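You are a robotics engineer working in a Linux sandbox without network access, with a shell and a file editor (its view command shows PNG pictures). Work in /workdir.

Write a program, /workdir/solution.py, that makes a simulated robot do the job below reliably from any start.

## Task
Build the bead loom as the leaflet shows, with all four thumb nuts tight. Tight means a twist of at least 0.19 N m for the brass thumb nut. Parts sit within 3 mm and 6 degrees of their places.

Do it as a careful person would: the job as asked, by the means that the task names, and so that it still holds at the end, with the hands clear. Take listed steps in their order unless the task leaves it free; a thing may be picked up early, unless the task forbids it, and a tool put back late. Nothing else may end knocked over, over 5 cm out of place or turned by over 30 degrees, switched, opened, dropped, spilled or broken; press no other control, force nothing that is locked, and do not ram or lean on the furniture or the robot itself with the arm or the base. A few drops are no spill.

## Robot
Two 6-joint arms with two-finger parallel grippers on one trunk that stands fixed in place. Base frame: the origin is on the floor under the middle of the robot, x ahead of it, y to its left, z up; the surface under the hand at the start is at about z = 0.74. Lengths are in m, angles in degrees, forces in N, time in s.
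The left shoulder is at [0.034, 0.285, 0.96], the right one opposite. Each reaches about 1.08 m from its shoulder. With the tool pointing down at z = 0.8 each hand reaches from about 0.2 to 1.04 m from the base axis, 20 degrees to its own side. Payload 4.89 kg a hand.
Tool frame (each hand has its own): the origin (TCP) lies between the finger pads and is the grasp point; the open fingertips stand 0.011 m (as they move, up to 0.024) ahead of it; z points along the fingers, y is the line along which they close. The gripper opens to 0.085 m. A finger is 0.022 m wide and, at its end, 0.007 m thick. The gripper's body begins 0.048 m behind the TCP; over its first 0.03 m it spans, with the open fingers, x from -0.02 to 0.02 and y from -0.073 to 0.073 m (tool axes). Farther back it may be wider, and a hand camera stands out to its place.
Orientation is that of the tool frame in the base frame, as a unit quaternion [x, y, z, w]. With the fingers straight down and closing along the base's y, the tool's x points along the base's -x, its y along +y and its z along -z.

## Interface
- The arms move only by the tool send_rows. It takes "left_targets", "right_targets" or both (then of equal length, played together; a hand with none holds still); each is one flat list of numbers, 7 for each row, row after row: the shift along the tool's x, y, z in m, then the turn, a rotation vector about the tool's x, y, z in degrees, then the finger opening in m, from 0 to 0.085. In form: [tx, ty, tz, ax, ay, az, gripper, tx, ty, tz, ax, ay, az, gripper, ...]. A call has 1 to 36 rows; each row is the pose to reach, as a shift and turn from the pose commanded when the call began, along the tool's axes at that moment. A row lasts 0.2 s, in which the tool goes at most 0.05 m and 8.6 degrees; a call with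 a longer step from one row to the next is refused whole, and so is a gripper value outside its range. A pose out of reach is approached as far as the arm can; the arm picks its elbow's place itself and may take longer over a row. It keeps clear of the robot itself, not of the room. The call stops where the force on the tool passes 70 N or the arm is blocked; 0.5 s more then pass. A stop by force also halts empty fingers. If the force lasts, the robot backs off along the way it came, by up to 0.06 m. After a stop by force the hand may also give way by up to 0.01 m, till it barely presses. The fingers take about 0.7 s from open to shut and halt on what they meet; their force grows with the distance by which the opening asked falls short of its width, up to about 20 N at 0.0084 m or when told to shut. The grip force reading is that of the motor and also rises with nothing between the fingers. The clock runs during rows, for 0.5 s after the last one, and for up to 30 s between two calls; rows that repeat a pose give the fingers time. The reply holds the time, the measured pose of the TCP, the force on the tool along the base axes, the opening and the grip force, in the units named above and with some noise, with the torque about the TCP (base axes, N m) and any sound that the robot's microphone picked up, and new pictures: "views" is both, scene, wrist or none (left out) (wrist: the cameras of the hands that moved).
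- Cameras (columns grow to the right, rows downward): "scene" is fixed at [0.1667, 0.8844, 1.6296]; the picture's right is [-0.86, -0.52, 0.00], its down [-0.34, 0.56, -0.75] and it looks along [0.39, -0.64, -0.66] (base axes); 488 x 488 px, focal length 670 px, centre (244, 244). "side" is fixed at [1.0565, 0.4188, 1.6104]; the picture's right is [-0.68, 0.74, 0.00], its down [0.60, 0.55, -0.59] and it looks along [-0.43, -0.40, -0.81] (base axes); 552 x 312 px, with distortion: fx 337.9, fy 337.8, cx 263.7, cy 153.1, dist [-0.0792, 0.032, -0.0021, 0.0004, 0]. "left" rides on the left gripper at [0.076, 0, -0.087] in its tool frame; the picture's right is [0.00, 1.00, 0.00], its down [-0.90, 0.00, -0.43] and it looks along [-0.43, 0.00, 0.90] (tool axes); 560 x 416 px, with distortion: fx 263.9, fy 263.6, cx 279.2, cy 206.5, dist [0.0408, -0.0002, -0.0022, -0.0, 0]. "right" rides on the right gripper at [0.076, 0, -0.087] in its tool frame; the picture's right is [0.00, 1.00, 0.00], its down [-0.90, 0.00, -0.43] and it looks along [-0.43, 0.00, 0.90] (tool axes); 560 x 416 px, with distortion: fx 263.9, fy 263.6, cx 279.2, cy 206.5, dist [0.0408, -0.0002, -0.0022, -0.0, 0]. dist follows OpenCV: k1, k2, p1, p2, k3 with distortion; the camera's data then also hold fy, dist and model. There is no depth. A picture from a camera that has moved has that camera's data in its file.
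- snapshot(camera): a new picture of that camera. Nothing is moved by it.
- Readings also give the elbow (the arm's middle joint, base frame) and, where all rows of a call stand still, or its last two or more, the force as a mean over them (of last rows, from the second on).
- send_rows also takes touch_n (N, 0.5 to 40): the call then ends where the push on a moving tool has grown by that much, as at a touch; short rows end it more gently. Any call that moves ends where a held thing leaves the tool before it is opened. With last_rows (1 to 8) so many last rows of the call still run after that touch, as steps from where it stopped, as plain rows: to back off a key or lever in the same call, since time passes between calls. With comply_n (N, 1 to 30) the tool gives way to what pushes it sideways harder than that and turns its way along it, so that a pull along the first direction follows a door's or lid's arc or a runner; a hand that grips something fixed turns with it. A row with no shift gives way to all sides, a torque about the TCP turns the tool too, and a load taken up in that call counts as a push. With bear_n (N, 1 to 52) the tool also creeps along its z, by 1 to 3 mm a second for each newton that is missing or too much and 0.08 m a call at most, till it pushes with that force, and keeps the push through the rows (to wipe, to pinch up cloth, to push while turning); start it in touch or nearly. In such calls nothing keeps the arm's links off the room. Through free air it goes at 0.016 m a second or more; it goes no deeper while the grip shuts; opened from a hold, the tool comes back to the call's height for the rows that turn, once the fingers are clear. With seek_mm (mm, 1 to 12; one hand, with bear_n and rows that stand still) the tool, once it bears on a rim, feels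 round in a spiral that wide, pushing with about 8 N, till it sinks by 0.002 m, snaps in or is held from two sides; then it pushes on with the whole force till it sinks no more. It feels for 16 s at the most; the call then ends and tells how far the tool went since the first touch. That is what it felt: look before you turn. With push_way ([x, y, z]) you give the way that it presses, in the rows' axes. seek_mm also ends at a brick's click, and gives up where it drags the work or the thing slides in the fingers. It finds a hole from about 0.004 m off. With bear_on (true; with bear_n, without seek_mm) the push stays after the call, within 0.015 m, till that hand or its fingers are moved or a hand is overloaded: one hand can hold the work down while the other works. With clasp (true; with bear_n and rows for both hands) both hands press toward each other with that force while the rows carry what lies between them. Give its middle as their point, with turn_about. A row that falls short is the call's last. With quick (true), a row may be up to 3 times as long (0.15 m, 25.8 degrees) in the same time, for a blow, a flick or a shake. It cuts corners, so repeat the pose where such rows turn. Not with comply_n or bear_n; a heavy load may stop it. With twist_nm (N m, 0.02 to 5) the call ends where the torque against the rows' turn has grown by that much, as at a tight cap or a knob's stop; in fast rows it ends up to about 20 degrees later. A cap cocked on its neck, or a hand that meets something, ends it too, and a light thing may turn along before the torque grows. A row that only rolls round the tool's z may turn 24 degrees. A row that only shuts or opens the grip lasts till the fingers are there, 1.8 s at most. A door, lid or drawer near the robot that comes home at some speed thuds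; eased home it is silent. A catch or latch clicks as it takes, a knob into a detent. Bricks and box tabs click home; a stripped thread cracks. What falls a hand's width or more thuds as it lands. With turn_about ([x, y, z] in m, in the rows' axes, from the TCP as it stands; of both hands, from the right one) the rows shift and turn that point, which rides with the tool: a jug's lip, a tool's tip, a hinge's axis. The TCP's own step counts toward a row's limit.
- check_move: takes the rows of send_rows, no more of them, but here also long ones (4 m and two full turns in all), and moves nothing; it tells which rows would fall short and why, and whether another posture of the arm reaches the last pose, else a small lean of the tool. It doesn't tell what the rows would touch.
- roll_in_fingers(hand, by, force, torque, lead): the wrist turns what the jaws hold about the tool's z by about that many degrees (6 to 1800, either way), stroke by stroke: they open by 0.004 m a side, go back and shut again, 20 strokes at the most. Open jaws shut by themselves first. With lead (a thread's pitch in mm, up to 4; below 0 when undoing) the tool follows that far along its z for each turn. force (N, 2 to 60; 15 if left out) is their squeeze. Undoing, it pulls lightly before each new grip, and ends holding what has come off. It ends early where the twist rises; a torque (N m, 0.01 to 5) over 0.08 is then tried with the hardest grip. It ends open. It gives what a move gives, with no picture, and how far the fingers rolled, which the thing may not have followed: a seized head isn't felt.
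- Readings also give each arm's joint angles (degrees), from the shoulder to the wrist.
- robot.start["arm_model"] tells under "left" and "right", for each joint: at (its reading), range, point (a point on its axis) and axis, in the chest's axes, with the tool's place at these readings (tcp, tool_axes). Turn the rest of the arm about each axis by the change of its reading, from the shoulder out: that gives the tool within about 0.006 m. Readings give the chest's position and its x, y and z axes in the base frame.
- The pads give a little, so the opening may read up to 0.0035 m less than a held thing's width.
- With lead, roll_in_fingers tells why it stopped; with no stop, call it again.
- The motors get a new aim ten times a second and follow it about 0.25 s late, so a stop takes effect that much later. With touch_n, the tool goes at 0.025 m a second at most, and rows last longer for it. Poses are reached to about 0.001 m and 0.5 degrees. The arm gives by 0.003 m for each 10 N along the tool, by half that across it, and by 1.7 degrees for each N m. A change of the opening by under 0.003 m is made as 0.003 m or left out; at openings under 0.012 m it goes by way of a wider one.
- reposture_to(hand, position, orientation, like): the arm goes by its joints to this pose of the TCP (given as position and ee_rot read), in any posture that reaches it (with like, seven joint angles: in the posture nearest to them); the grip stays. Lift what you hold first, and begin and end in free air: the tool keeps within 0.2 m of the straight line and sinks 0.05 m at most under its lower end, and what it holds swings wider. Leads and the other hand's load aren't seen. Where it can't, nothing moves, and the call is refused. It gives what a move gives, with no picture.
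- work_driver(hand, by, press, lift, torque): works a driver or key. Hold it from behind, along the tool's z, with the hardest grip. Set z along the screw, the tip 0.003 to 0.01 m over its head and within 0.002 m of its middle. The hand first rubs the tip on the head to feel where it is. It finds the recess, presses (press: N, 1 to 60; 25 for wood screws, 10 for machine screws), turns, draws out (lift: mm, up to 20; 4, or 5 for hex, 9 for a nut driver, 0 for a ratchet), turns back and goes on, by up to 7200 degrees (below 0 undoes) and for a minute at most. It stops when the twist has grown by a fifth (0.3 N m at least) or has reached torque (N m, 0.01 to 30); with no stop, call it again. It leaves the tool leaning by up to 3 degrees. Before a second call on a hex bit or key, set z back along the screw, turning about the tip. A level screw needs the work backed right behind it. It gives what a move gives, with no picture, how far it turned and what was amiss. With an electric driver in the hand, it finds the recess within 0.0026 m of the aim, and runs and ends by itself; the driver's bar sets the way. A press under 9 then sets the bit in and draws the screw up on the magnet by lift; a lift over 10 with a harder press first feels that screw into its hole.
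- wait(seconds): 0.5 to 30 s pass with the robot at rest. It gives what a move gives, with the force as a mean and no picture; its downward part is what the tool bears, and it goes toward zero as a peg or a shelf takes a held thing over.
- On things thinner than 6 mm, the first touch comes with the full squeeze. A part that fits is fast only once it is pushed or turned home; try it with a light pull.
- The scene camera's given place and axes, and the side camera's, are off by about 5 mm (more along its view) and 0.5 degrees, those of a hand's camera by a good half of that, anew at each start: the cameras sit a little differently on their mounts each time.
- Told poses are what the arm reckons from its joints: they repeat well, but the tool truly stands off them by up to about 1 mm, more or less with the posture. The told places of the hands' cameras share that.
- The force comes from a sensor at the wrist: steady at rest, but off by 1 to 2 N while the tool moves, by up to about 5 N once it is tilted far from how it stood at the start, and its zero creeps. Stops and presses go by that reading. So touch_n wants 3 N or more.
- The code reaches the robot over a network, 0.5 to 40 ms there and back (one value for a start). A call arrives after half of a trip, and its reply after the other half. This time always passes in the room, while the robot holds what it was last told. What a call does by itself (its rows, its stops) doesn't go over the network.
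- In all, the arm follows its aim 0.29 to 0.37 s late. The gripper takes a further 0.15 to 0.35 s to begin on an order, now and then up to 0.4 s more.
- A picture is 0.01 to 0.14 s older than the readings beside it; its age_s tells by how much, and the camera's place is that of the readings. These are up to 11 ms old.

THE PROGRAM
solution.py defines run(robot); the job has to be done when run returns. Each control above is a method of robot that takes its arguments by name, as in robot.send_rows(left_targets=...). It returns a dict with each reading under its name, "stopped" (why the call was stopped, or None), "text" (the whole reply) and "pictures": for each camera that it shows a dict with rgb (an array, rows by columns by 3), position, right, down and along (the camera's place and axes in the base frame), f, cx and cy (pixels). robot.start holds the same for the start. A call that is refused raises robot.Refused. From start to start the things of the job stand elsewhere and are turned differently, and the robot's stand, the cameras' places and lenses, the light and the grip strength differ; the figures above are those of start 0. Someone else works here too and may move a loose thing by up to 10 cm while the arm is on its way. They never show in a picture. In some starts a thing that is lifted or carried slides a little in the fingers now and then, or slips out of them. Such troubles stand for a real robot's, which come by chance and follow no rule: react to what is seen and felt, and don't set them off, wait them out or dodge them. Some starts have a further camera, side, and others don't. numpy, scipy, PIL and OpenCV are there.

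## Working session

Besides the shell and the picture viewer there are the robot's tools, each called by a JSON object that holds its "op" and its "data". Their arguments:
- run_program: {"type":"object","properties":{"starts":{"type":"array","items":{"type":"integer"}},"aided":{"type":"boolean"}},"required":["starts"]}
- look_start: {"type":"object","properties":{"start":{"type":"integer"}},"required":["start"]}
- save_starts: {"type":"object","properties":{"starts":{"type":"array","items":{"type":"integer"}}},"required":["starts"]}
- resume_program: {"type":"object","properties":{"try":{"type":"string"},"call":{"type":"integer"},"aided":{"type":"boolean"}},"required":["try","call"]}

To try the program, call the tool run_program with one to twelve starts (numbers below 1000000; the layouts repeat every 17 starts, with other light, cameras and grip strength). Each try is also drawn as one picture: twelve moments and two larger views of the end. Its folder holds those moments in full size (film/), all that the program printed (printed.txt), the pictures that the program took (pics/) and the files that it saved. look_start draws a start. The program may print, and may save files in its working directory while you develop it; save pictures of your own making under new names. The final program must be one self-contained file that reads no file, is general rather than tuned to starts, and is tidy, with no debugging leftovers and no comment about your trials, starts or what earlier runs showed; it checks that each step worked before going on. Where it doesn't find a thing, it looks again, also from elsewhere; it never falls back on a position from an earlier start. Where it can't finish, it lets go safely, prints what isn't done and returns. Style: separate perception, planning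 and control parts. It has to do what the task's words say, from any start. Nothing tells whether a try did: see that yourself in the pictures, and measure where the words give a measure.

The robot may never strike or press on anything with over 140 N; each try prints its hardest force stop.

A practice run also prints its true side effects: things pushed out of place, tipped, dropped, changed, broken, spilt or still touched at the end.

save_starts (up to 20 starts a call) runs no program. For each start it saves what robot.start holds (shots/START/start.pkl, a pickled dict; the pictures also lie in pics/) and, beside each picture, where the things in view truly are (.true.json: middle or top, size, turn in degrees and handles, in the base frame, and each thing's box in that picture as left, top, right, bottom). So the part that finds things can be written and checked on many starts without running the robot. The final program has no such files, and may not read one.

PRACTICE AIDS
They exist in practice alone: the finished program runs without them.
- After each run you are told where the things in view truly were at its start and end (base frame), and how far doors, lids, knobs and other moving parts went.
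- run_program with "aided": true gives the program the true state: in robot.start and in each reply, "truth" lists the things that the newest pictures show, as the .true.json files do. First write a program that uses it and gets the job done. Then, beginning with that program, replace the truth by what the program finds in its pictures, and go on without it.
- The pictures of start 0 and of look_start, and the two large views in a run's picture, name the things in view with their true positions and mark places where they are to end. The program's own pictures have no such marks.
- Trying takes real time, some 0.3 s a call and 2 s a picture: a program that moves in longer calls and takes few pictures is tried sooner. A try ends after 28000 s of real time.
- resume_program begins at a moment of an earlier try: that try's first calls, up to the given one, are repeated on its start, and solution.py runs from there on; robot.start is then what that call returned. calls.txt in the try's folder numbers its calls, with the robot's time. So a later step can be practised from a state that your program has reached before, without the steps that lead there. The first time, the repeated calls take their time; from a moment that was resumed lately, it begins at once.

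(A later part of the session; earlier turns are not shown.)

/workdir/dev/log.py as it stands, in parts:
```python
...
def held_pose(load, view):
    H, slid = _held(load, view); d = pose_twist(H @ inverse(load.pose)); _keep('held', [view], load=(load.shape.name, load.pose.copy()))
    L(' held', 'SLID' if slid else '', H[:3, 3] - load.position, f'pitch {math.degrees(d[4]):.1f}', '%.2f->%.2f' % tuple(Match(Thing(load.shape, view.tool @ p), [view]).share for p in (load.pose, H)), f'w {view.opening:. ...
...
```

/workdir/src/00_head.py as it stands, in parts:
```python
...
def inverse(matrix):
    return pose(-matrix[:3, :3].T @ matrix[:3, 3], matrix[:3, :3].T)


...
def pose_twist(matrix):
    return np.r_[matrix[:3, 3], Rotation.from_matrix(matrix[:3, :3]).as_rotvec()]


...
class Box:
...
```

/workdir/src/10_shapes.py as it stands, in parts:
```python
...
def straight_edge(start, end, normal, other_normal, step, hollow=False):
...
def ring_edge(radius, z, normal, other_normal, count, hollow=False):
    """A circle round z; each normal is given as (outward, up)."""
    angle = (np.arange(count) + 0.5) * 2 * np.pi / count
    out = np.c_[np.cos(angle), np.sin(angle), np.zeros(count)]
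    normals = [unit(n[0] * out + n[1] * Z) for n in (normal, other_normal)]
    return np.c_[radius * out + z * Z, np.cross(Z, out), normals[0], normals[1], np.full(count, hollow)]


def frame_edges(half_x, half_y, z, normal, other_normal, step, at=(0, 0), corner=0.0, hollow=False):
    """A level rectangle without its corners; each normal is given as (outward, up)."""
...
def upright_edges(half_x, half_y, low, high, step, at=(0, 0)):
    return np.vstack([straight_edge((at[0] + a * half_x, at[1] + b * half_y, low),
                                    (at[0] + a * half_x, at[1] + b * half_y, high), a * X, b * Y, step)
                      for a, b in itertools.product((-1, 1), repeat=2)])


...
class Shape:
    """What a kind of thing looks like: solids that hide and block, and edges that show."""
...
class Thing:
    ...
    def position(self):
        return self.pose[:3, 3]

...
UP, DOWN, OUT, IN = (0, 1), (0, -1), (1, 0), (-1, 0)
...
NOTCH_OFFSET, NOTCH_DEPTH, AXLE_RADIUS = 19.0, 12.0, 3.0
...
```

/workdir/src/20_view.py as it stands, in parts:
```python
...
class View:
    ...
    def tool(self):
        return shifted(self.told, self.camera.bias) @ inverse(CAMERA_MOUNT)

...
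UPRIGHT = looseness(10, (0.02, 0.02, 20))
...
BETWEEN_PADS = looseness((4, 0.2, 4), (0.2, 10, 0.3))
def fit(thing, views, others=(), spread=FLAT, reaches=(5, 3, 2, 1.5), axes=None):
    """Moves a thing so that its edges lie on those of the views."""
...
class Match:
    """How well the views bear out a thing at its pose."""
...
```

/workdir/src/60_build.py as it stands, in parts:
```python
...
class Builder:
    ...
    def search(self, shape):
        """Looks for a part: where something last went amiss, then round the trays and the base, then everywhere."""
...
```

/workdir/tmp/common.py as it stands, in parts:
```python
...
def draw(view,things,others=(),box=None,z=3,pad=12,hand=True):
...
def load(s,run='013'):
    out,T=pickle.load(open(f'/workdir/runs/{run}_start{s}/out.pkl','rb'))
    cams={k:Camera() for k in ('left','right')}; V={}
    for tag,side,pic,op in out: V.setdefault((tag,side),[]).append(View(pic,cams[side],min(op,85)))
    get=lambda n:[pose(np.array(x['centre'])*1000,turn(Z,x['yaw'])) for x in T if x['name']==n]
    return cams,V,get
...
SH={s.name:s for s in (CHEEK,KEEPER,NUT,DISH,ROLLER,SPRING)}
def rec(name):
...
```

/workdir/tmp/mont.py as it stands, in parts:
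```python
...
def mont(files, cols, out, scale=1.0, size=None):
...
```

{"op": "run_program", "data": {"starts": [0,5,12,13], "aided": true}}

```text
start 0: the program ran to its end; ended at 1826 s after 867 calls; force stops 0; side effects: none; picture: runs/015_start0/film.png
truly, at the start (base frame, m): loom base middle [0.734, -0.026, 0.783], turned -95.0 degrees; loom cheek middle [0.616, 0.213, 0.769], turned -77.0 degrees; axle keeper middle [0.595, 0.305, 0.753], turned -77.0 degrees; loom cheek middle [0.672, 0.226, 0.769], turned -77.0 degrees; axle keeper middle [0.651, 0.318, 0.753], turned -77.0 degrees; loom cheek middle [0.729, 0.239, 0.769], turned -77.0 degrees; axle keeper middle [0.708, 0.331, 0.753], turned -77.0 degrees; loom cheek middle [0.785, 0.252, 0.769], turned -77.0 degrees; axle keeper middle [0.764, 0.344, 0.753], turned -77.0 degrees; warp roller middle [0.756, -0.24, 0.762], turned -88.0 degrees; spring bar middle [0.591, -0.448, 0.747], turned -125.0 degrees; warp roller middle [0.758, -0.328, 0.762], turned -88.0 degrees; spring bar middle [0.713, -0.464, 0.747], turned 68.0 degrees; bead dish middle [0.642, -0.349, 0.755], turned 180.0 degrees; brass thumb nut middle [0.616, -0.251, 0.753], turned 92.0 degrees; brass thumb nut middle [0.617, -0.296, 0.753], turned 92.0 degrees
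truly, at the end (base frame, m): loom base middle [0.735, -0.023, 0.783], turned -96.0 degrees; loom cheek middle [0.764, -0.132, 0.782], turned -95.0 degrees; axle keeper middle [0.685, -0.124, 0.807], turned -96.0 degrees; loom cheek middle [0.684, -0.124, 0.782], turned -96.0 degrees; axle keeper middle [0.704, 0.085, 0.807], turned -96.0 degrees; loom cheek middle [0.785, 0.077, 0.782], turned -95.0 degrees; axle keeper middle [0.784, 0.077, 0.807], turned -96.0 degrees; loom cheek middle [0.705, 0.085, 0.782], turned -96.0 degrees; axle keeper middle [0.764, -0.132, 0.807], turned -95.0 degrees; warp roller middle [0.723, -0.147, 0.796], turned -96.0 degrees; spring bar middle [0.743, 0.062, 0.796], turned -96.0 degrees; warp roller middle [0.747, 0.1, 0.796], turned -96.0 degrees; spring bar middle [0.726, -0.109, 0.796], turned 84.0 degrees; bead dish middle [0.735, -0.023, 0.768], turned -95.0 degrees; brass thumb nut middle [0.685, -0.124, 0.822], turned -143.0 degrees; brass thumb nut middle [0.705, 0.085, 0.822], turned -126.0 degrees

start 5: the program ran to its end; ended at 1653 s after 692 calls; force stops 0; side effects: none; picture: runs/015_start5/film.png
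truly, at the start (base frame, m): loom base middle [0.705, 0.018, 0.783], turned -96.0 degrees; loom cheek middle [0.577, 0.299, 0.769], turned -90.0 degrees; axle keeper middle [0.577, 0.393, 0.753], turned -90.0 degrees; loom cheek middle [0.635, 0.299, 0.769], turned -90.0 degrees; axle keeper middle [0.635, 0.393, 0.753], turned -90.0 degrees; loom cheek middle [0.693, 0.298, 0.769], turned -90.0 degrees; axle keeper middle [0.693, 0.392, 0.753], turned -90.0 degrees; loom cheek middle [0.751, 0.298, 0.769], turned -90.0 degrees; axle keeper middle [0.751, 0.392, 0.753], turned -90.0 degrees; warp roller middle [0.76, -0.198, 0.762], turned -90.0 degrees; spring bar middle [0.76, -0.242, 0.762], turned -90.0 degrees; warp roller middle [0.76, -0.286, 0.762], turned -90.0 degrees; spring bar middle [0.76, -0.33, 0.762], turned -90.0 degrees; bead dish middle [0.665, -0.308, 0.755], turned -88.0 degrees; brass thumb nut middle [0.667, -0.247, 0.753], turned 93.0 degrees; brass thumb nut middle [0.645, -0.387, 0.749], turned 30.0 degrees
truly, at the end (base frame, m): loom base middle [0.704, 0.018, 0.783], turned -96.0 degrees; loom cheek middle [0.676, 0.126, 0.782], turned -96.0 degrees; axle keeper middle [0.675, 0.126, 0.807], turned -96.0 degrees; loom cheek middle [0.653, -0.082, 0.782], turned -96.0 degrees; axle keeper middle [0.654, -0.082, 0.807], turned -96.0 degrees; loom cheek middle [0.755, 0.118, 0.782], turned -96.0 degrees; axle keeper middle [0.754, 0.118, 0.807], turned -96.0 degrees; loom cheek middle [0.733, -0.091, 0.782], turned -96.0 degrees; axle keeper middle [0.733, -0.092, 0.807], turned -96.0 degrees; warp roller middle [0.691, -0.105, 0.796], turned -96.0 degrees; spring bar middle [0.695, -0.068, 0.796], turned -96.0 degrees; warp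 roller middle [0.718, 0.141, 0.796], turned -96.0 degrees; spring bar middle [0.713, 0.103, 0.796], turned -96.0 degrees; bead dish middle [0.705, 0.018, 0.768], turned 84.0 degrees; brass thumb nut middle [0.733, -0.091, 0.822], turned -144.0 degrees; brass thumb nut middle [0.675, 0.126, 0.822], turned -117.0 degrees

start 12: the program ran to its end; ended at 1740 s after 697 calls; force stops 0; side effects: none; picture: runs/015_start12/film.png
truly, at the start (base frame, m): loom base middle [0.777, 0.07, 0.783], turned -86.0 degrees; loom cheek middle [0.57, 0.35, 0.769], turned -97.0 degrees; axle keeper middle [0.581, 0.443, 0.753], turned -97.0 degrees; loom cheek middle [0.628, 0.343, 0.769], turned -97.0 degrees; axle keeper middle [0.639, 0.436, 0.753], turned -97.0 degrees; loom cheek middle [0.685, 0.336, 0.769], turned -97.0 degrees; axle keeper middle [0.697, 0.429, 0.753], turned -97.0 degrees; loom cheek middle [0.743, 0.329, 0.769], turned -97.0 degrees; axle keeper middle [0.754, 0.422, 0.753], turned -97.0 degrees; warp roller middle [0.765, -0.144, 0.762], turned -86.0 degrees; spring bar middle [0.828, -0.334, 0.747], turned 91.0 degrees; warp roller middle [0.771, -0.231, 0.762], turned -86.0 degrees; spring bar middle [0.78, -0.35, 0.753], turned -69.0 degrees; bead dish middle [0.658, -0.278, 0.755], turned 4.0 degrees; brass thumb nut middle [0.614, -0.134, 0.754], turned -36.0 degrees; brass thumb nut middle [0.754, -0.19, 0.753], turned -52.0 degrees
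truly, at the end (base frame, m): loom base middle [0.777, 0.069, 0.783], turned -86.0 degrees; loom cheek middle [0.73, 0.171, 0.782], turned -87.0 degrees; axle keeper middle [0.73, 0.171, 0.807], turned -86.0 degrees; loom cheek middle [0.823, -0.034, 0.782], turned -87.0 degrees; axle keeper middle [0.81, 0.176, 0.807], turned -86.0 degrees; loom cheek middle [0.81, 0.176, 0.782], turned -86.0 degrees; axle keeper middle [0.743, -0.039, 0.807], turned -86.0 degrees; loom cheek middle [0.743, -0.039, 0.782], turned -86.0 degrees; axle keeper middle [0.823, -0.034, 0.807], turned -86.0 degrees; warp roller middle [0.784, -0.055, 0.796], turned -87.0 degrees; spring bar middle [0.771, 0.155, 0.796], turned 94.0 degrees; warp roller middle [0.769, 0.192, 0.796], turned -86.0 degrees; spring bar middle [0.781, -0.017, 0.796], turned -87.0 degrees; bead dish middle [0.777, 0.069, 0.768], turned -86.0 degrees; brass thumb nut middle [0.73, 0.171, 0.822], turned 84.0 degrees; brass thumb nut middle [0.823, -0.033, 0.822], turned 63.0 degrees
Trying again: the keeper has moved.

start 13: the program ran to its end; ended at 1823 s after 722 calls; force stops 0; side effects: none; picture: runs/015_start13/film.png
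truly, at the start (base frame, m): loom base middle [0.821, -0.055, 0.783], turned -92.0 degrees; loom cheek middle [0.67, 0.2, 0.769], turned -90.0 degrees; axle keeper middle [0.67, 0.294, 0.753], turned -90.0 degrees; loom cheek middle [0.728, 0.2, 0.769], turned -90.0 degrees; axle keeper middle [0.728, 0.294, 0.753], turned -90.0 degrees; loom cheek middle [0.786, 0.2, 0.769], turned -90.0 degrees; axle keeper middle [0.786, 0.294, 0.753], turned -90.0 degrees; loom cheek middle [0.844, 0.2, 0.769], turned -90.0 degrees; axle keeper middle [0.844, 0.294, 0.753], turned -90.0 degrees; warp roller middle [0.813, -0.279, 0.762], turned -96.0 degrees; spring bar middle [0.808, -0.323, 0.762], turned -96.0 degrees; warp roller middle [0.803, -0.367, 0.762], turned -96.0 degrees; spring bar middle [0.799, -0.41, 0.762], turned -96.0 degrees; bead dish middle [0.684, -0.393, 0.755], turned -6.0 degrees; brass thumb nut middle [0.673, -0.271, 0.753], turned 84.0 degrees; brass thumb nut middle [0.662, -0.451, 0.749], turned -56.0 degrees
truly, at the end (base frame, m): loom base middle [0.821, -0.055, 0.783], turned -92.0 degrees; loom cheek middle [0.856, -0.162, 0.782], turned -93.0 degrees; axle keeper middle [0.856, -0.162, 0.807], turned -93.0 degrees; loom cheek middle [0.776, -0.159, 0.782], turned -92.0 degrees; axle keeper middle [0.776, -0.159, 0.807], turned -92.0 degrees; loom cheek middle [0.865, 0.048, 0.782], turned -93.0 degrees; axle keeper middle [0.785, 0.052, 0.807], turned -93.0 degrees; loom cheek middle [0.785, 0.052, 0.782], turned -93.0 degrees; axle keeper middle [0.866, 0.048, 0.807], turned -92.0 degrees; warp roller middle [0.815, -0.179, 0.796], turned -92.0 degrees; spring bar middle [0.818, -0.141, 0.796], turned -93.0 degrees; warp roller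 middle [0.826, 0.069, 0.796], turned -93.0 degrees; spring bar middle [0.825, 0.031, 0.796], turned -93.0 degrees; bead dish middle [0.82, -0.056, 0.768], turned 87.0 degrees; brass thumb nut middle [0.856, -0.162, 0.822], turned -152.0 degrees; brass thumb nut middle [0.785, 0.051, 0.822], turned 153.0 degrees
Trying again: there is no spring bar to take where one was seen.
```

```bash
cd /workdir; for s in 0 5 12 13; do echo == $s; grep -E "survey|SETBACK|twist|DOUBT|END|track|stop |SLID" runs/015_start$s/log.txt | cut -c1-170; cat runs/015_start$s/printed.txt | tail -5; done; grep -h "inserted" runs/015_start*/log.txt | awk '{print $(NF-3),$(NF-1)}' | tr '\n' ';'
```

```text
== 0
[   90 #29] survey [733.8 -24.9 738.6] 85.2 bias [-0.9 -0.5 -2.1] trays 2 ends 755.0 675.0 missing []
[  248 #82]  held SLID [-0.1 -0.   4.1] pitch -0.3 0.35->0.94 w 63.8 truth-est [-0.9 -0.7 -2.5] yaw -95.0 tilt 0
[  478 #163]  track True 1 [-0.7  0.3  0. ] 0.03 0.95
[  530 #183]  track True 1 [ 0.6 -0.7  0. ] 0.07 0.88
[  583 #203]  track True 1 [-0.7  0.3  0. ] 0.02 0.86
[  643 #224]  track True 1 [ 0.7 -0.6  0. ] 0.16 0.94
[  763 #265]  held SLID [ 0.5 -0.  -2.1] pitch -4.8 0.29->0.63 w 63.8 truth-est [ 0.1 -1.2  1.7] yaw -77.0 tilt 0
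[  815 #285]  held SLID [ 0.4  0.  -1.6] pitch -4.6 0.37->0.60 w 63.8 truth-est [-0.5 -0.5  1.7] yaw -77.0 tilt 0
[ 1028 #390]  twist 0.275 in 79 calls
[ 1300 #557]  twist 0.270 in 149 calls
[ 1312 #562]  track True 3 [0.3 1.5 0. ] 0.55 0.86
[ 1620 #764]  twist 0.260 in 189 calls
[ 1632 #769]  track True 3 [0.3 0.6 0. ] 0.31 0.89
[ 1809 #860]  twist 0.270 in 78 calls
[ 1820 #865]  track True 3 [-0.6  0.5  0. ] 0.28 0.83
[ 1826 #867] END 17 real 2176s cpu 81s
== 5
[   89 #29] survey [704.7  17.4 739. ] 83.7 bias [-0.7 -1.1 -1.4] trays 2 ends 790.0 625.0 missing ['cheek']
[  623 #220]  held SLID [-0.3 -0.  -0.7] pitch -1.3 0.31->0.68 w 64.0 truth-est [-0.3  0.6  1.3] yaw -90.0 tilt 0
[  679 #240]  held SLID [ 0.6 -0.  -1.7] pitch -2.4 0.41->0.67 w 64.0 truth-est [-0.2  0.2  1.3] yaw -90.0 tilt 0
[  734 #260]  held SLID [-0.  -0.  -1.3] pitch -2.8 0.26->0.66 w 64.0 truth-est [-0.2  0.3  1.4] yaw -90.0 tilt 0
[  787 #280]  held SLID [-0.1 -0.  -1. ] pitch -0.7 0.30->0.67 w 64.0 truth-est [-0.1  0.1  1.3] yaw -90.0 tilt 0
[  981 #372]  twist 0.315 in 66 calls
[ 1030 #388]  track True 1 [-0.6 -0.1  0. ] 0.00 0.81
[ 1167 #465]  twist 0.275 in 75 calls
[ 1212 #479]  held SLID [-0.7 -0.   0.2] pitch -0.7 0.58->0.87 w 23.0 truth-est [-123.2    1.1    0.6] yaw 30.0 tilt 41
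[ 1226 #483]  stop [-136.5  125.     6.6] yaw 0.1 F [1.2 1.4 0.9] Tz -0.05 w 23.0  the force on the tool changed by as much as was a
[ 1406 #575]  twist 0.290 in 75 calls
[ 1459 #593]  stop [-137.   125.2    6.9] yaw -0.1 F [1.4 0.9 1.7] Tz -0.01 w 23.0  the force on the tool changed by as much as was a
[ 1636 #685]  twist 0.295 in 75 calls
[ 1653 #692] END 17 real 1822s cpu 79s
== 12
[   94 #29] survey [777.1  69.7 739.1] 94.0 bias [ 0.4 -0.7 -1.8] trays 2 ends 770.0 580.0 missing ['spring bar']
[  175 #51]  track True 3 [ 0.3 -0.5  0. ] 0.09 0.89
[  430 #140]  held SLID [ 3.7 -0.2 -7.3] pitch -4.9 0.38->0.60 w 13.9 truth-est [-3. -4.  4.] yaw -73.0 tilt 104
[  473 #158]  track True 3 [-1.  -0.8  0. ] 0.40 0.82
[  532 #169]  held SLID [-2.6  0.3 -0.1] pitch 2.2 0.41->0.63 w 13.6 truth-est [ 1.4 -0.3  0.3] yaw 87.0 tilt 77
[  536 #170]  stop [-73.1 171.4   7.2] yaw 0.4 F [-0.4 -1.8  1. ] Tz 0.15 w 13.6  the force on the tool changed by as much as was a
[  576 #184]  track True 1 [0.3 0.6 0. ] 0.10 0.84
[  694 #227]  track True 1 [0.4 0.3 0. ] 0.06 0.93
[  742 #243] SETBACK the keeper has moved [754.1 422.1 752.6]
[  784 #256]  held SLID [-0.3 -0.  -0.5] pitch -2.3 0.38->0.67 w 64.1 truth-est [ 0.4 -0.7  1.3] yaw -109.0 tilt 0
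[  894 #296]  held SLID [ 0.  -0.  -1.4] pitch -2.6 0.22->0.66 w 64.1 truth-est [-0.1 -0.4  1.3] yaw -97.0 tilt 0
[  901 #299]  track True 1 [0.  0.6 0. ] 0.00 0.94
[  948 #316]  held SLID [ 0.2 -0.  -1.3] pitch -2.9 0.36->0.66 w 64.1 truth-est [-0.4  0.   1.3] yaw -97.0 tilt 0
[ 1015 #340]  held SLID [-0.2  0.  -0.7] pitch 0.9 0.50->0.83 w 23.2 truth-est [-0.8  0.4  0.7] yaw 86.0 tilt 1
[ 1015 #340]  track True 1 [ 0.6 -0.2  0. ] 0.11 0.86
[ 1153 #417]  twist 0.285 in 75 calls
[ 1330 #503]  twist 0.305 in 68 calls
[ 1343 #508]  track True 3 [-0.5 -1.   0. ] 0.03 0.82
[ 1393 #520]  track True 1 [-0.3  0.7  0. ] 0.27 0.88
[ 1525 #594]  twist 0.295 in 72 calls
[ 1723 #690]  twist 0.310 in 75 calls
[ 1740 #697] END 17 real 1885s cpu 147s
Trying again: the keeper has moved.
== 13
[   93 #29] survey [821.1 -55.6 739.3] 87.3 bias [ 0.6  0.1 -0.8] trays 2 ends 775.0 725.0 missing []
[  259 #83]  track True 1 [-0.7  0.7  0. ] 0.03 0.96
[  315 #103]  track True 1 [ 0.3 -0.7  0. ] 0.07 0.96
[  381 #124]  held SLID [-1.6 -0.1  7. ] pitch -1.9 0.10->0.50 w 49.9 truth-est [ 0.   0.5 -6.7] yaw 87.0 tilt 0
[  408 #135]  track True 3 [ 0.3 -0.4  0. ] 0.02 0.84
[  418 #138] SETBACK there is no spring bar to take where one was seen [ 803.2 -322.4  759. ]
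[  480 #152]  track True 1 [ 0.5 -0.1  0. ] 0.01 0.81
[  713 #234]  stop [109.1 155.6   8.7] yaw 0.2 F [ 0.3 -0.5  0.4] Tz 0.0 w 63.9  the force on the tool changed by as much as was a
[  810 #268]  held SLID [-0.2 -0.   1.3] pitch -3.6 0.16->0.62 w 63.9 truth-est [-0.6  0.  -0.7] yaw -90.0 tilt 0
[  817 #271]  held SLID [0.2 0.  1.3] pitch -2.0 0.16->0.67 w 63.9 truth-est [-0.7  0.5 -0.9] yaw -92.0 tilt 0
[  848 #282]  track True 3 [-0.6 -0.4  0. ] 0.17 0.79
[  875 #290]  held SLID [ 0.2  0.  -1.2] pitch -3.8 0.36->0.66 w 63.9 truth-est [-0.6  0.2  1. ] yaw -90.0 tilt 0
[  883 #293]  track True 1 [-0.6  0.6  0. ] 0.09 0.96
[  937 #313]  track True 1 [ 0.4 -0.4  0. ] 0.01 0.92
[  960 #322]  track True 3 [-0.5  0.2  0. ] 0.06 0.74
[ 1000 #334]  track True 1 [ 1.1 -0.2  0. ] 0.07 0.78
[ 1135 #407]  twist 0.265 in 71 calls
[ 1318 #495]  twist 0.305 in 70 calls
[ 1330 #500]  track True 3 [-0.4 -0.4  0. ] 0.03 0.82
[ 1379 #513]  stop [-114.6  131.2    8.5] yaw -0.2 F [ 0.7  2.3 -1.1] Tz -0.14 w 23.2  the force on the tool changed by as much as was a
[ 1422 #527]  track True 1 [-0.6  0.6  0. ] 0.24 0.86
[ 1561 #603]  twist 0.265 in 74 calls
[ 1620 #623]  stop [-117.7  160.3    7.3] yaw 0.0 F [ 0.3  1.5 -0.6] Tz -0.06 w 23.2  the force on the tool changed by as much as was a
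[ 1662 #638]  track True 1 [ 0.6 -0.3  0. ] 0.12 0.79
[ 1805 #715]  twist 0.290 in 75 calls
[ 1823 #722] END 17 real 1984s cpu 107s
Trying again: there is no spring bar to take where one was seen.
0.2 4;0.0 4;0.2 4;0.0 4;0.3 4;-0.0 4;-0.4 4;0.1 4;0.1 4;1.2 6;0.8 6;-0.2 4;0.1 4;5.7 4;5.9 4;5.9 4;5.9 4;2.5 6;0.4 4;0.5 4;0.1 4;0.9 4;-1.2 10;0.3 4;0.4 4;-0.4 4;0.5 4;0.1 4;0.1 4;-0.1 4;5.6 4;6.1 4;5.7 4;6.3 7;0.2 4;-0.2 5;0.5 4;0.3 4;1.9 6;0.1 4;-0.3 4;0.0 4;0.3 4;0.1 4;1.9 6;0.2 4;0.2 4;5.6 4;5.4 4;6.0 4;5.3 4;0.4 4;0.0 4;-0.1 4;0.6 4;0.8 5;-0.1 4;0.1 4;0.3 4;-0.5 4;-0.1 4;0.4 4;0.0 4;-0.3 4;5.3 4;5.8 4;5.4 4;6.0 4;
```

View /workdir/runs/015_start0/film.png

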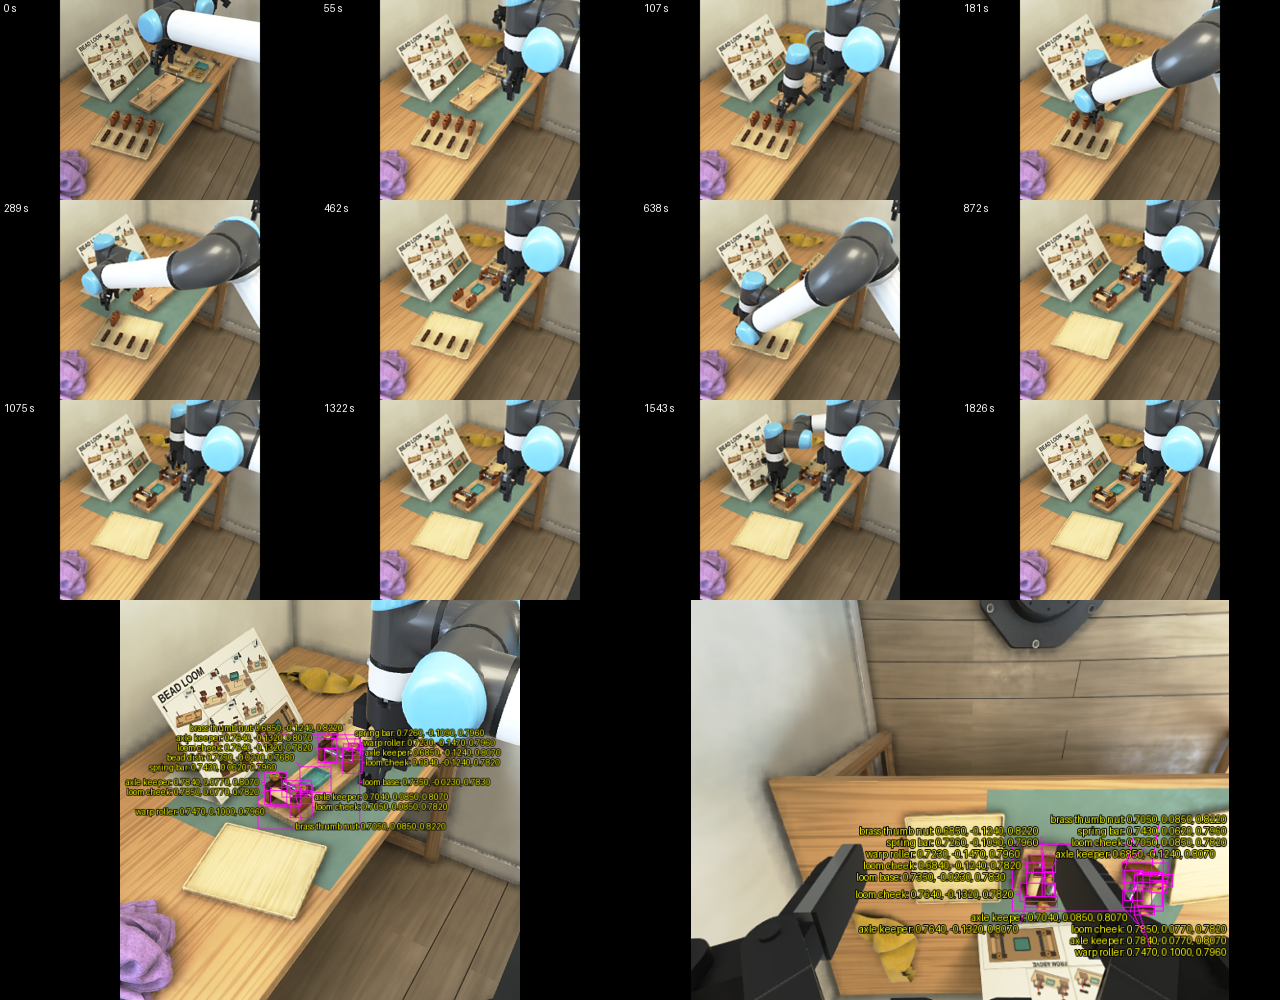

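```bash
cd /workdir; cat > tmp/nut.py <<'EOF'
import sys,re
# compact view of the screwing calls: nut.py RUN_start [nut index...]
txt=open(f'/workdir/runs/{sys.argv[1]}/log.txt').read().split('\n')
blocks=[];cur=[]
for l in txt:
    if ' inserted' in l: cur=[]
    m=re.search(r'\. \[(.*?)\] yaw (\S+) F \[(.*?)\] Tz (\S+) w (\S+)(.*)',l)
    if m: cur.append((list(map(float,m[1].split())),float(m[2]),list(map(float,m[3].split())),float(m[4]),float(m[5]),m[6].strip()))
    if '  twist' in l: blocks.append((l,cur)); cur=[]
for k,(l,c) in enumerate(blocks):
    if sys.argv[2:] and str(k) not in sys.argv[2:]: continue
    print(k,l); out='';was=False
    for p,y,F,T,w,s in c:
        shut=w<30
        if shut and not was: out+=f'\n  z{p[2]:.1f} w{w:.1f} F{F[0]:.0f},{F[1]:.0f},{F[2]:.0f}:'
        if shut: out+=f' {T*100:.0f}' + (f'@{y:.0f}' if s or not was or abs(y-py)>10 else '')+('!' if s else '')
        if was and not shut: out+=f' |{y:.0f} w{pw} F{pF[0]:.0f},{pF[1]:.0f},{pF[2]:.0f}'
        was=shut;py=y;pw=w;pF=F
    print(out[1:])
EOF
python3 tmp/nut.py 015_start0; python3 tmp/nut.py 015_start5 0 1; python3 tmp/nut.py 015_start13 0 2
```

```text
0 [ 1028 #390]  twist 0.275 in 79 calls
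  z108.0 w24.7 F-0,-3,-0: 1@162 2@27 3@-108 |-108 w24.7 F-1,-4,0
  z106.1 w24.7 F-0,-2,-0: -1@162 4@27 4@-108 |-108 w24.7 F-0,-1,-1
  z105.6 w24.7 F-0,-2,-0: -3@162 3@27 2@-108 |-108 w24.7 F-2,-4,-0
  z105.3 w24.7 F-1,-2,-0: 0@162 3@27 3@-108 |-108 w24.7 F-1,-0,0
  z104.7 w24.7 F-0,-1,-0: 1@162 2@27 3@-108 |-108 w24.7 F0,0,0
  z103.8 w24.7 F0,-0,0: 0@162 3@27 3@-108 |-108 w24.7 F0,-0,-0
  z103.3 w24.7 F-1,-2,-0: 1@162 2@27 3@-108 |-108 w24.7 F0,-0,-0
  z102.9 w24.7 F0,-2,-0: 1@162 2@27 8@-108 |-108 w24.7 F0,-0,-0
  z101.5 w24.7 F-1,-1,0: 0@162 -7@156! |156 w24.7 F-1,-0,-0
  z102.5 w24.7 F-0,-1,0: 0@162 7 12 7 6 6 1 -3 10 11 16 21 31 24 |110 w23.6 F0,-0,-0
1 [ 1300 #557]  twist 0.270 in 149 calls
  z107.9 w24.7 F-1,-3,0: 0@164 3@29 3@-106 |-106 w24.7 F-0,-1,0
  z107.2 w24.7 F-1,-4,-0: -1@164 3@29 3@-106 |-106 w24.7 F0,-1,-1
  z105.9 w24.7 F-0,-2,-0: 1@164 3@29 4@-106 |-106 w24.7 F-3,-2,0
  z105.3 w24.7 F-1,-2,0: 1@164 2@29 2@-106 |-106 w24.7 F-3,-3,0
  z104.7 w24.7 F-1,-2,0: 1@164 2@29 2@-106 |-106 w24.7 F-4,-3,-0
  z103.9 w24.7 F-1,-1,-0: 0@164 3@29 2@-106 |-106 w24.7 F-3,-2,-0
  z102.7 w24.7 F-1,-4,0: 2@164 3@29 3@-106 |-106 w24.7 F0,-1,-0
  z102.4 w24.7 F-1,-2,0: 0@164 3@29 10@-106 |-106 w24.7 F-3,-2,-0
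  z101.7 w24.7 F0,-2,-0: 2@164 -7@156! |156 w24.7 F-1,-1,-0
  z101.7 w23.9 F-1,-1,1: 4@164 14 18 18 15 15 11 7 6 0 -1 1 22 27 25 23 11 15 17 15 1 7 2 -1 -4 23 14 21 19 16 |48 w24.7 F-1,-1,-0
  z101.5 w24.3 F-3,-2,0: -5@164 -3 7 18 19 22 19 18 15 3 10 4 -1 -4 17 26 24 23 19 17 16 11 7 -2 -1 0 28 24 22 20 |48 w24.3 F-1,0,-0
  z101.0 w24.3 F-2,1,0: 0@164 1 -10 13 24 22 12 10 14 15 11 4 1 -2 -7 17 26 26 |96 w23.9 F-4,-3,0
2 [ 1620 #764]  twist 0.260 in 189 calls
  z107.9 w24.3 F-1,-3,0: 1@165 4@30 3@-105 |-106 w23.2 F-2,-5,0
  z106.8 w23.2 F-1,-3,0: 0@165 3@30 4@-105 |-105 w23.2 F-0,-1,-0
  z106.3 w23.2 F-1,-2,0: -1@165 3@30 3@-105 |-105 w23.2 F2,-2,2
  z105.1 w23.2 F-0,-2,-0: 2@165 4@30 3@-105 |-105 w23.2 F0,-3,-0
  z104.8 w23.2 F-2,-2,0: 0@165 3@30 2@-105 |-105 w23.2 F-1,0,0
  z103.6 w23.2 F-1,-2,0: 1@165 3@30 2@-105 |-105 w23.2 F-0,0,0
  z102.9 w23.2 F-1,0,0: 0@165 3@30 3@-105 |-105 w23.2 F-1,-1,-0
  z102.3 w23.2 F-1,-2,-0: 1@165 3@30 -11@-103! |-102 w23.2 F-0,-1,-0
  z101.9 w23.6 F0,0,0: 7@165 12 17 21 22 18 19 18 14 12 10 7 2 -4 11 28 24 22 13 20 14 12 6 10 4 0 -3 23 29 22 |49 w23.9 F1,-0,-0
  z102.2 w24.7 F-0,-1,-0: -1@165 7 3 0 9 33 23 25 20 18 15 12 8 8 3 -5 21 25 25 24 20 15 13 10 9 3 1 4 29 26 |49 w23.6 F1,-3,-0
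  z101.6 w24.7 F-1,-2,1: 0@165 9 3 2 -5 13 26 24 21 18 16 13 11 2 5 0 -8 23 30 24 24 18 17 13 10 3 -1 -6 12 22 |49 w23.6 F-1,2,-0
  z102.0 w24.7 F-2,-1,0: 2@165 13 5 4 2 -2 24 30 23 21 19 16 13 9 8 2 -1 14 27 19 26 20 17 14 9 8 0 1 -4 22 |49 w23.2 F-1,-1,-0
3 [ 1809 #860]  twist 0.270 in 78 calls
  z108.4 w24.7 F-1,-2,-0: 0@164 4@30 5@-105 |-105 w24.7 F0,-0,-1
  z107.4 w24.7 F-1,-3,0: 1@165 2@30 4@-105 |-105 w24.7 F-2,-5,1
  z106.1 w24.7 F-0,-2,-0: 1@165 2@30 3@-105 |-105 w24.7 F1,-3,-0
  z105.6 w24.7 F-1,-3,-0: 1@165 4@30 6@-105 |-105 w24.7 F1,-3,-1
  z104.4 w24.7 F-0,-2,-0: 2@165 4@30 3@-105 |-105 w24.7 F-1,-0,-1
  z104.4 w24.7 F-1,-1,-1: 1@165 4@30 3@-105 |-105 w24.7 F0,-0,0
  z103.1 w24.7 F-1,-3,-0: 0@165 4@30 2@-105 |-105 w24.3 F-1,-1,-1
  z102.0 w24.3 F-0,-0,-1: 0@165 5@30 2@-105 |-105 w23.2 F-0,0,-0
  z101.9 w23.2 F-1,-3,0: 1@165 -10@140! |140 w23.2 F-0,0,-1
  z102.1 w24.7 F-0,-0,-0: 1@165 16 13 10 5 4 -1 10 15 18 23 29 25 |117 w23.6 F-0,0,-1
0 [  981 #372]  twist 0.315 in 66 calls
  z107.5 w24.6 F-1,-0,1: 1@165 3@30 3@-105 |-105 w24.6 F-0,-0,4
  z106.2 w24.6 F-1,-1,1: 1@165 1@30 2@-105 |-105 w24.2 F-0,0,0
  z105.6 w24.2 F-0,-1,0: 2@165 1@30 1@-105 |-105 w24.2 F-0,-0,0
  z105.0 w24.2 F-0,-0,1: 1@165 3@30 2@-105 |-105 w23.0 F-0,-0,0
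  z104.5 w23.0 F-0,-1,1: 0@165 2@30 1@-105 |-105 w23.0 F0,0,1
  z102.9 w23.0 F0,1,1: -2@165 2@30 1@-105 |-105 w23.0 F-1,-0,1
  z102.8 w23.0 F-0,0,1: -1@165 1@30 1@-105 |-105 w23.0 F-0,-0,0
  z102.0 w23.0 F-0,-2,0: -5@165 1@30 -18@-103! |-103 w23.0 F0,-0,0
  z102.5 w23.8 F-1,-2,0: 5@165 13 18 15 29 34 |145 w23.8 F0,-0,2
1 [ 1167 #465]  twist 0.275 in 75 calls
  z107.8 w24.6 F-0,0,1: -4@165 2@30 1@-105 |-105 w23.0 F-1,-0,-0
  z107.3 w23.0 F-0,-1,0: -3@165 2@30 0@-105 |-105 w23.0 F1,-3,3
  z105.8 w23.0 F-1,-2,0: -2@165 1@30 2@-105 |-105 w23.0 F2,-3,1
  z105.2 w23.0 F-1,-1,0: -1@165 -3@30 2@-105 |-105 w23.0 F-1,-0,0
  z105.2 w23.0 F-0,-2,0: -3@165 -1@30 2@-105 |-105 w23.0 F0,-1,0
  z103.8 w23.0 F-1,-2,0: -2@165 0@30 1@-105 |-105 w23.0 F2,-3,0
  z103.2 w23.0 F-0,-1,-0: -2@165 1@30 3@-105 |-105 w23.0 F-0,-0,1
  z102.3 w23.0 F-1,-2,0: -1@165 1@30 5@-105 |-105 w23.0 F-0,-1,0
  z101.8 w23.0 F-0,-2,0: -1@165 -15@147! |148 w23.0 F-1,-1,1
  z101.8 w25.0 F-0,-1,0: -1@165 4 0 -8 -1 13 15 18 24 29 |129 w23.0 F1,-0,0
0 [ 1135 #407]  twist 0.265 in 71 calls
  z107.4 w23.2 F0,1,-1: 0@159 3@24 1@-111 |-111 w23.2 F0,1,-1
  z106.7 w23.2 F-0,0,-1: -3@159 1@24 1@-111 |-111 w23.2 F0,1,-1
  z105.7 w23.2 F1,2,-1: 0@159 1@24 2@-111 |-111 w23.2 F1,1,-0
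  z105.1 w23.2 F0,0,-1: -3@158 2@24 1@-111 |-111 w23.2 F1,0,-1
  z105.5 w23.2 F0,-0,0: -2@159 1@24 1@-112 |-112 w23.2 F1,0,2
  z103.7 w23.2 F-0,-1,-1: 0@158 0@24 2@-111 |-111 w23.2 F1,1,-1
  z103.0 w23.2 F0,-1,-0: -1@159 1@24 2@-111 |-112 w23.2 F1,0,-1
  z102.2 w23.2 F0,-1,-1: -1@159 1@24 11@-111 |-111 w23.2 F-2,-3,-0
  z102.5 w23.2 F1,-0,1: -2@159 -14@156! |156 w23.2 F1,1,-1
  z101.5 w23.7 F1,1,-1: -6@159 8 11 18 25 24 |139 w23.2 F0,1,-1
2 [ 1561 #603]  twist 0.265 in 74 calls
  z108.3 w24.4 F0,0,-0: 0@134 2@-1 1@-136 |-136 w23.9 F-0,0,-0
  z107.4 w23.9 F-1,-1,-0: -1@134 2@-1 2@-136 |-136 w23.2 F1,-0,0
  z106.1 w23.2 F0,0,-0: -3@134 3@-1 3@-136 |-136 w23.2 F-2,-2,0
  z105.8 w23.2 F-0,-1,-0: -1@134 -1@-1 2@-136 |-136 w23.2 F0,-0,0
  z104.9 w23.2 F0,-1,0: -2@134 0@-1 3@-136 |-136 w23.2 F0,0,0
  z104.1 w23.2 F0,0,0: 0@134 1@-1 2@-136 |-136 w23.2 F0,1,1
  z103.0 w23.2 F1,1,-0: 1@134 2@-1 2@-136 |-136 w23.2 F0,0,0
  z102.4 w23.2 F2,2,-0: 1@134 1@-1 6@-136 |-136 w23.2 F-0,0,0
  z102.1 w23.2 F0,0,0: -2@134 -14@120! |121 w23.2 F0,-1,-0
  z102.0 w24.8 F-1,-1,0: -2@134 13 7 0 8 12 14 21 30 |102 w23.2 F-1,-0,0
```

```bash
cd /workdir; ls runs/015_start0 runs/015_start0/film | head -40; grep -h "track loom base" runs/014_start*/log.txt | sort -k8 | awk '$0 ~ /False/' | head; for s in 16 0 13 12; do grep -E "survey" runs/014_start$s/log.txt | cut -c1-100; done; python3 - <<'EOF'
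import json
d=json.load(open('/workdir/shots/0/pics/000_side.true.json'))
print([k for k in d]); print(d['things'][0]); print(d['things'][1]); print(d['things'][-1])
EOF
```

```text
runs/015_start0:
calls.txt
film
film.png
log.txt
pics
printed.txt
rec.pkl
solution.py

runs/015_start0/film:
00_0s.png
01_55s.png
02_107s.png
03_181s.png
04_289s.png
05_462s.png
06_638s.png
07_872s.png
08_1075s.png
09_1322s.png
10_1543s.png
11_1826s.png
[ 1006 #383]  track loom base False [0. 0. 0.] 0.00 0.03
[ 1956 #818]  track loom base False [0. 0. 0.] 0.00 0.21
[ 1601 #657]  track loom base False [0. 0. 0.] 0.00 0.26
[   95 #29] survey [557.4 -55.7 738.9] 111.0 bias [-0.4  0.3 -0.8] trays 2 missing []
[ 1075 #403] survey [563.9 -61.1 738.9] 111.6 bias [-0.4  0.3 -0.8] trays 2 missing []
[   95 #29] survey [733.9 -25.  738.5] 85.2 bias [-0.7 -0.8 -2.3] trays 2 missing []
[ 1670 #679] survey [650.3 -28.3 738.5] 117.0 bias [-0.7 -0.8 -2.3] trays 2 missing ['nut']
[ 2026 #842] survey [649.8 -20.9 738.5] 117.5 bias [-0.7 -0.8 -2.3] trays 2 missing []
[   97 #29] survey [821.1 -55.7 739.3] 87.5 bias [ 0.6  0.1 -0.9] trays 2 missing []
[  484 #151] survey [821.2 -55.7 739.4] 87.5 bias [ 0.6  0.1 -0.9] trays 2 missing []
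[ 1204 #393] survey [821.2 -55.7 739.4] 87.5 bias [ 0.6  0.1 -0.9] trays 2 missing ['keeper']
[ 1390 #440] survey [821.2 -55.8 739.4] 87.5 bias [ 0.6  0.1 -0.9] trays 2 missing ['keeper']
[ 1576 #487] survey [821.3 -55.6 739.4] 87.5 bias [ 0.6  0.1 -0.9] trays 2 missing ['keeper']
[ 1701 #520] survey [821.2 -55.8 739.4] 87.5 bias [ 0.6  0.1 -0.9] trays 2 missing ['keeper']
[ 1884 #567] survey [821.2 -55.8 739.4] 87.5 bias [ 0.6  0.1 -0.9] trays 2 missing ['keeper']
[ 2070 #614] survey [821.2 -55.7 739.4] 87.5 bias [ 0.6  0.1 -0.9] trays 2 missing ['keeper']
[ 2252 #661] survey [821.2 -55.8 739.4] 87.5 bias [ 0.6  0.1 -0.9] trays 2 missing ['keeper']
[ 2436 #708] survey [821.1 -55.8 739.4] 87.5 bias [ 0.6  0.1 -0.9] trays 2 missing ['keeper']
[ 2562 #741] survey [821.2 -55.8 739.4] 87.5 bias [ 0.6  0.1 -0.9] trays 2 missing ['keeper']
['time_s', 'things']
{'name': 'loom base', 'centre': [0.734, -0.026, 0.783], 'size': [0.3, 0.12, 0.086], 'yaw': -95.0, 'tilt': 0, 'foot_top_z': [0.74, 0.826], 'box': [180, 133, 274, 224]}
{'name': 'loom cheek', 'centre': [0.616, 0.213, 0.769], 'size': [0.064, 0.014, 0.046], 'yaw': -77.0, 'tilt': 0, 'foot_top_z': [0.746, 0.792], 'box': [302, 184, 326, 205]}
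{'name': 'brass thumb nut', 'centre': [0.617, -0.296, 0.753], 'size': [0.025, 0.025, 0.014], 'yaw': 92.0, 'tilt': 0, 'foot_top_z': [0.746, 0.76], 'box': [191, 106, 199, 113]}
```

```bash
cd /workdir; grep -A7 -E "PLAN (9|10) " runs/015_start0/log.txt | grep -v "   \." | cut -c1-170; cat > tmp/h1.py <<'EOF'
exec(open('/workdir/tmp/common.py').read())
R=rec(sys.argv[1]); ims=[]
for tag,n,V,T,k in R:
    if tag=='held' and str(n) in sys.argv[2:]:
        v=V[0]; load=Thing(SH[k['load'][0]],k['load'][1]); H,s=held_pose(load,v)
        for p in (load.pose,H): ims.append(draw(v,[Thing(load.shape,v.tool@p)],z=3,pad=15))
        ims.append(draw(v,[Thing(load.shape,v.tool@p)],z=3,pad=15)*0+0) if 0 else None
mont(ims,2,'/workdir/tmp/m.png')
EOF
python3 tmp/h1.py 015_start0 263 265 266 285
```

```text
[  621 #216] PLAN 9 keeper left seat cost 11.3 lean 15 w 64 open 78 yaw 13 tilt 0 at [764.3 344.7 753.7] truth-est [-0.3 -0.7 -0.7] yaw -77.0 tilt 0
[  631 #219]  hover True [-0.1 -0.  -0.1] 0.62
[  636 #221]  held  [-0.2  0.   0.4] pitch -4.9 0.53->0.64 w 63.8 truth-est [-0.2 -0.8  0.3] yaw -77.0 tilt 0
[  643 #224]  held  [-0.6 -0.   0.8] pitch -1.5 0.66->0.67 w 63.8 truth-est [-0.4 -0.5  0.6] yaw -95.0 tilt 0
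[  643 #224]  track True 1 [ 0.7 -0.6  0. ] 0.16 0.94
--
[  684 #238] PLAN 10 keeper left seat cost 1.1 lean 0 w 64 open 78 yaw 13 tilt 0 at [594.7 305.3 753.6] truth-est [ 0.3 -0.3 -0.6] yaw -77.0 tilt 0
[  694 #241]  hover True [-0.  0. -0.] 0.71
[  700 #243]  held  [ 0.4  0.  -1. ] pitch -6.6 0.54->0.62 w 63.8 truth-est [ 0.3 -0.2  0.5] yaw -77.0 tilt 0
[  706 #246]  held  [-0.3  0.   0.4] pitch -0.9 0.63->0.62 w 63.8 truth-est [ 0.4 -0.8 -0.5] yaw -95.0 tilt 0
```

View /workdir/tmp/m.png

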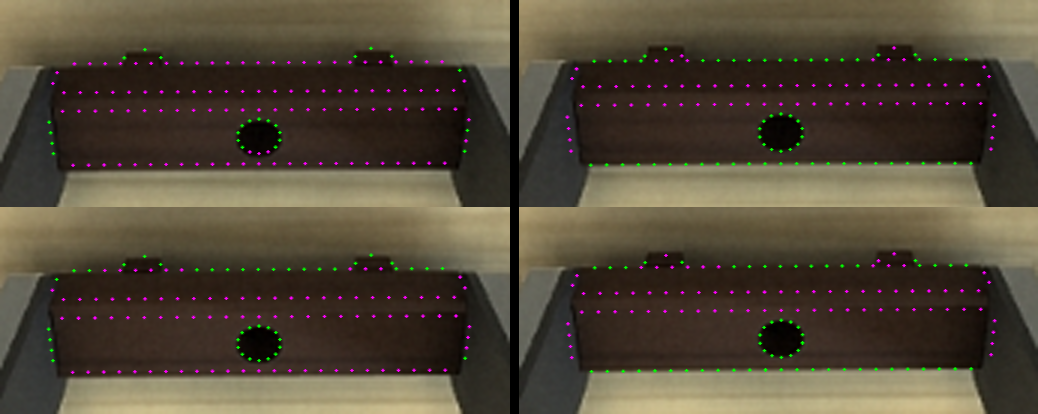

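```bash
cd /workdir; cat > tmp/k1.py <<'EOF'
exec(open('/workdir/tmp/common.py').read())
def kshape(cy,cz,hw=7,top=7.5,bot=-2.5,lug=2.4,lw=6.5):
    edges = [frame_edges(32, hw, bot, DOWN, OUT, 2.5), upright_edges(32, hw, bot, top-cz, 2.5)]
    edges += [ring_edge(3.3, z, (0, np.sign(z)), IN, 14, hollow=True) for z in (bot, top)]
    solids = [Box((-32, -7, -2.5), (32, 7, 7.5))]
    for a in (-1, 1):
        edges.append(straight_edge((-32, a * hw, top-cz), (32, a * hw, top-cz), a * Y, a * Y + Z, 2.5))
        edges.append(straight_edge((-32, a * (hw-cy), top), (32, a * (hw-cy), top), Z, a * Y + Z, 2.5))
        edges.append(straight_edge((a * 32, -5, top), (a * 32, 5, top), Z, a * X, 2.0))
        edges.append(frame_edges(lug, lw, -7.5, DOWN, OUT, 2.5, at=(a * NOTCH_OFFSET, 0)))
        edges.append(upright_edges(3, 6.8, -6.5, -2.5, 2.5, at=(a * NOTCH_OFFSET, 0)))
        solids.append(Box((a * NOTCH_OFFSET - 3, -6.8, -7.5), (a * NOTCH_OFFSET + 3, 6.8, -2.5)))
    return Shape('keeper', solids, edges, material='dark wood')
D=[]
for s in (0,5,12,13):
    last=None
    for tag,n,V,T,k in rec(f'015_start{s}'):
        if tag=='inspect' and k['radius']==120: last=V
        if tag=='hover' and k['part'][0]=='keeper' and k['ok']: hov=(k['part'][1],last+V); fresh=True
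        elif tag=='hover': fresh=False
        if tag=='held' and k['load'][0]=='keeper' and fresh: D.append((hov,V[0],k['load'][1])); fresh=False
print(len(D))
for args in [(2,2),(1.5,1.5),(1.2,1.2),(1,1),(2,1.2),(1.5,1),(0.6,0.6)]:
    S=kshape(*args); out=[]
    for (P,V),v,H in D:
        p=Thing(S,P.copy()); m=fit(p,V,(),UPRIGHT,(3,2,1.5))
        H2=H.copy(); H2[:3,3]+=v.tool[:3,:3].T@(p.position-P[:3,3])*(1,0,1)
        q=Thing(S,v.tool@H2); b=Match(q,[v]).share; m2=fit(q,[v],(),BETWEEN_PADS,(3,2,1.5),v.tool[:3,:3]); d=inverse(v.tool)@q.pose
        out.append([m.share,p.position[2]-P[2,3],b,m2.share,d[0,3]-H2[0,3],d[2,3]-H2[2,3],math.degrees(pose_twist(d@inverse(H2))[4])])
    print(args,np.mean(out,0),np.std(out,0)[-3:])
EOF
python3 tmp/k1.py
```

```text
17
(2, 2) [ 0.78  0.67  0.56  0.63  0.19 -0.31 -1.57] [0.34 0.52 2.31]
(1.5, 1.5) [ 0.83  0.32  0.59  0.69 -0.93  1.15 -1.02] [0.23 0.37 0.76]
(1.2, 1.2) [ 0.86  0.12  0.59  0.71 -1.34  1.68 -0.74] [0.22 0.31 0.47]
(1, 1) [ 0.88 -0.02  0.58  0.71 -1.44  1.82 -0.36] [0.21 0.29 0.43]
(2, 1.2) [ 0.8   0.12  0.56  0.7  -1.19  1.43 -0.93] [0.34 0.73 0.96]
(1.5, 1) [ 0.84 -0.01  0.57  0.71 -1.43  1.77 -0.94] [0.22 0.38 0.76]
(0.6, 0.6) [ 0.86 -0.26  0.6   0.78 -1.46  1.94  2.41] [0.27 0.37 1.13]
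```

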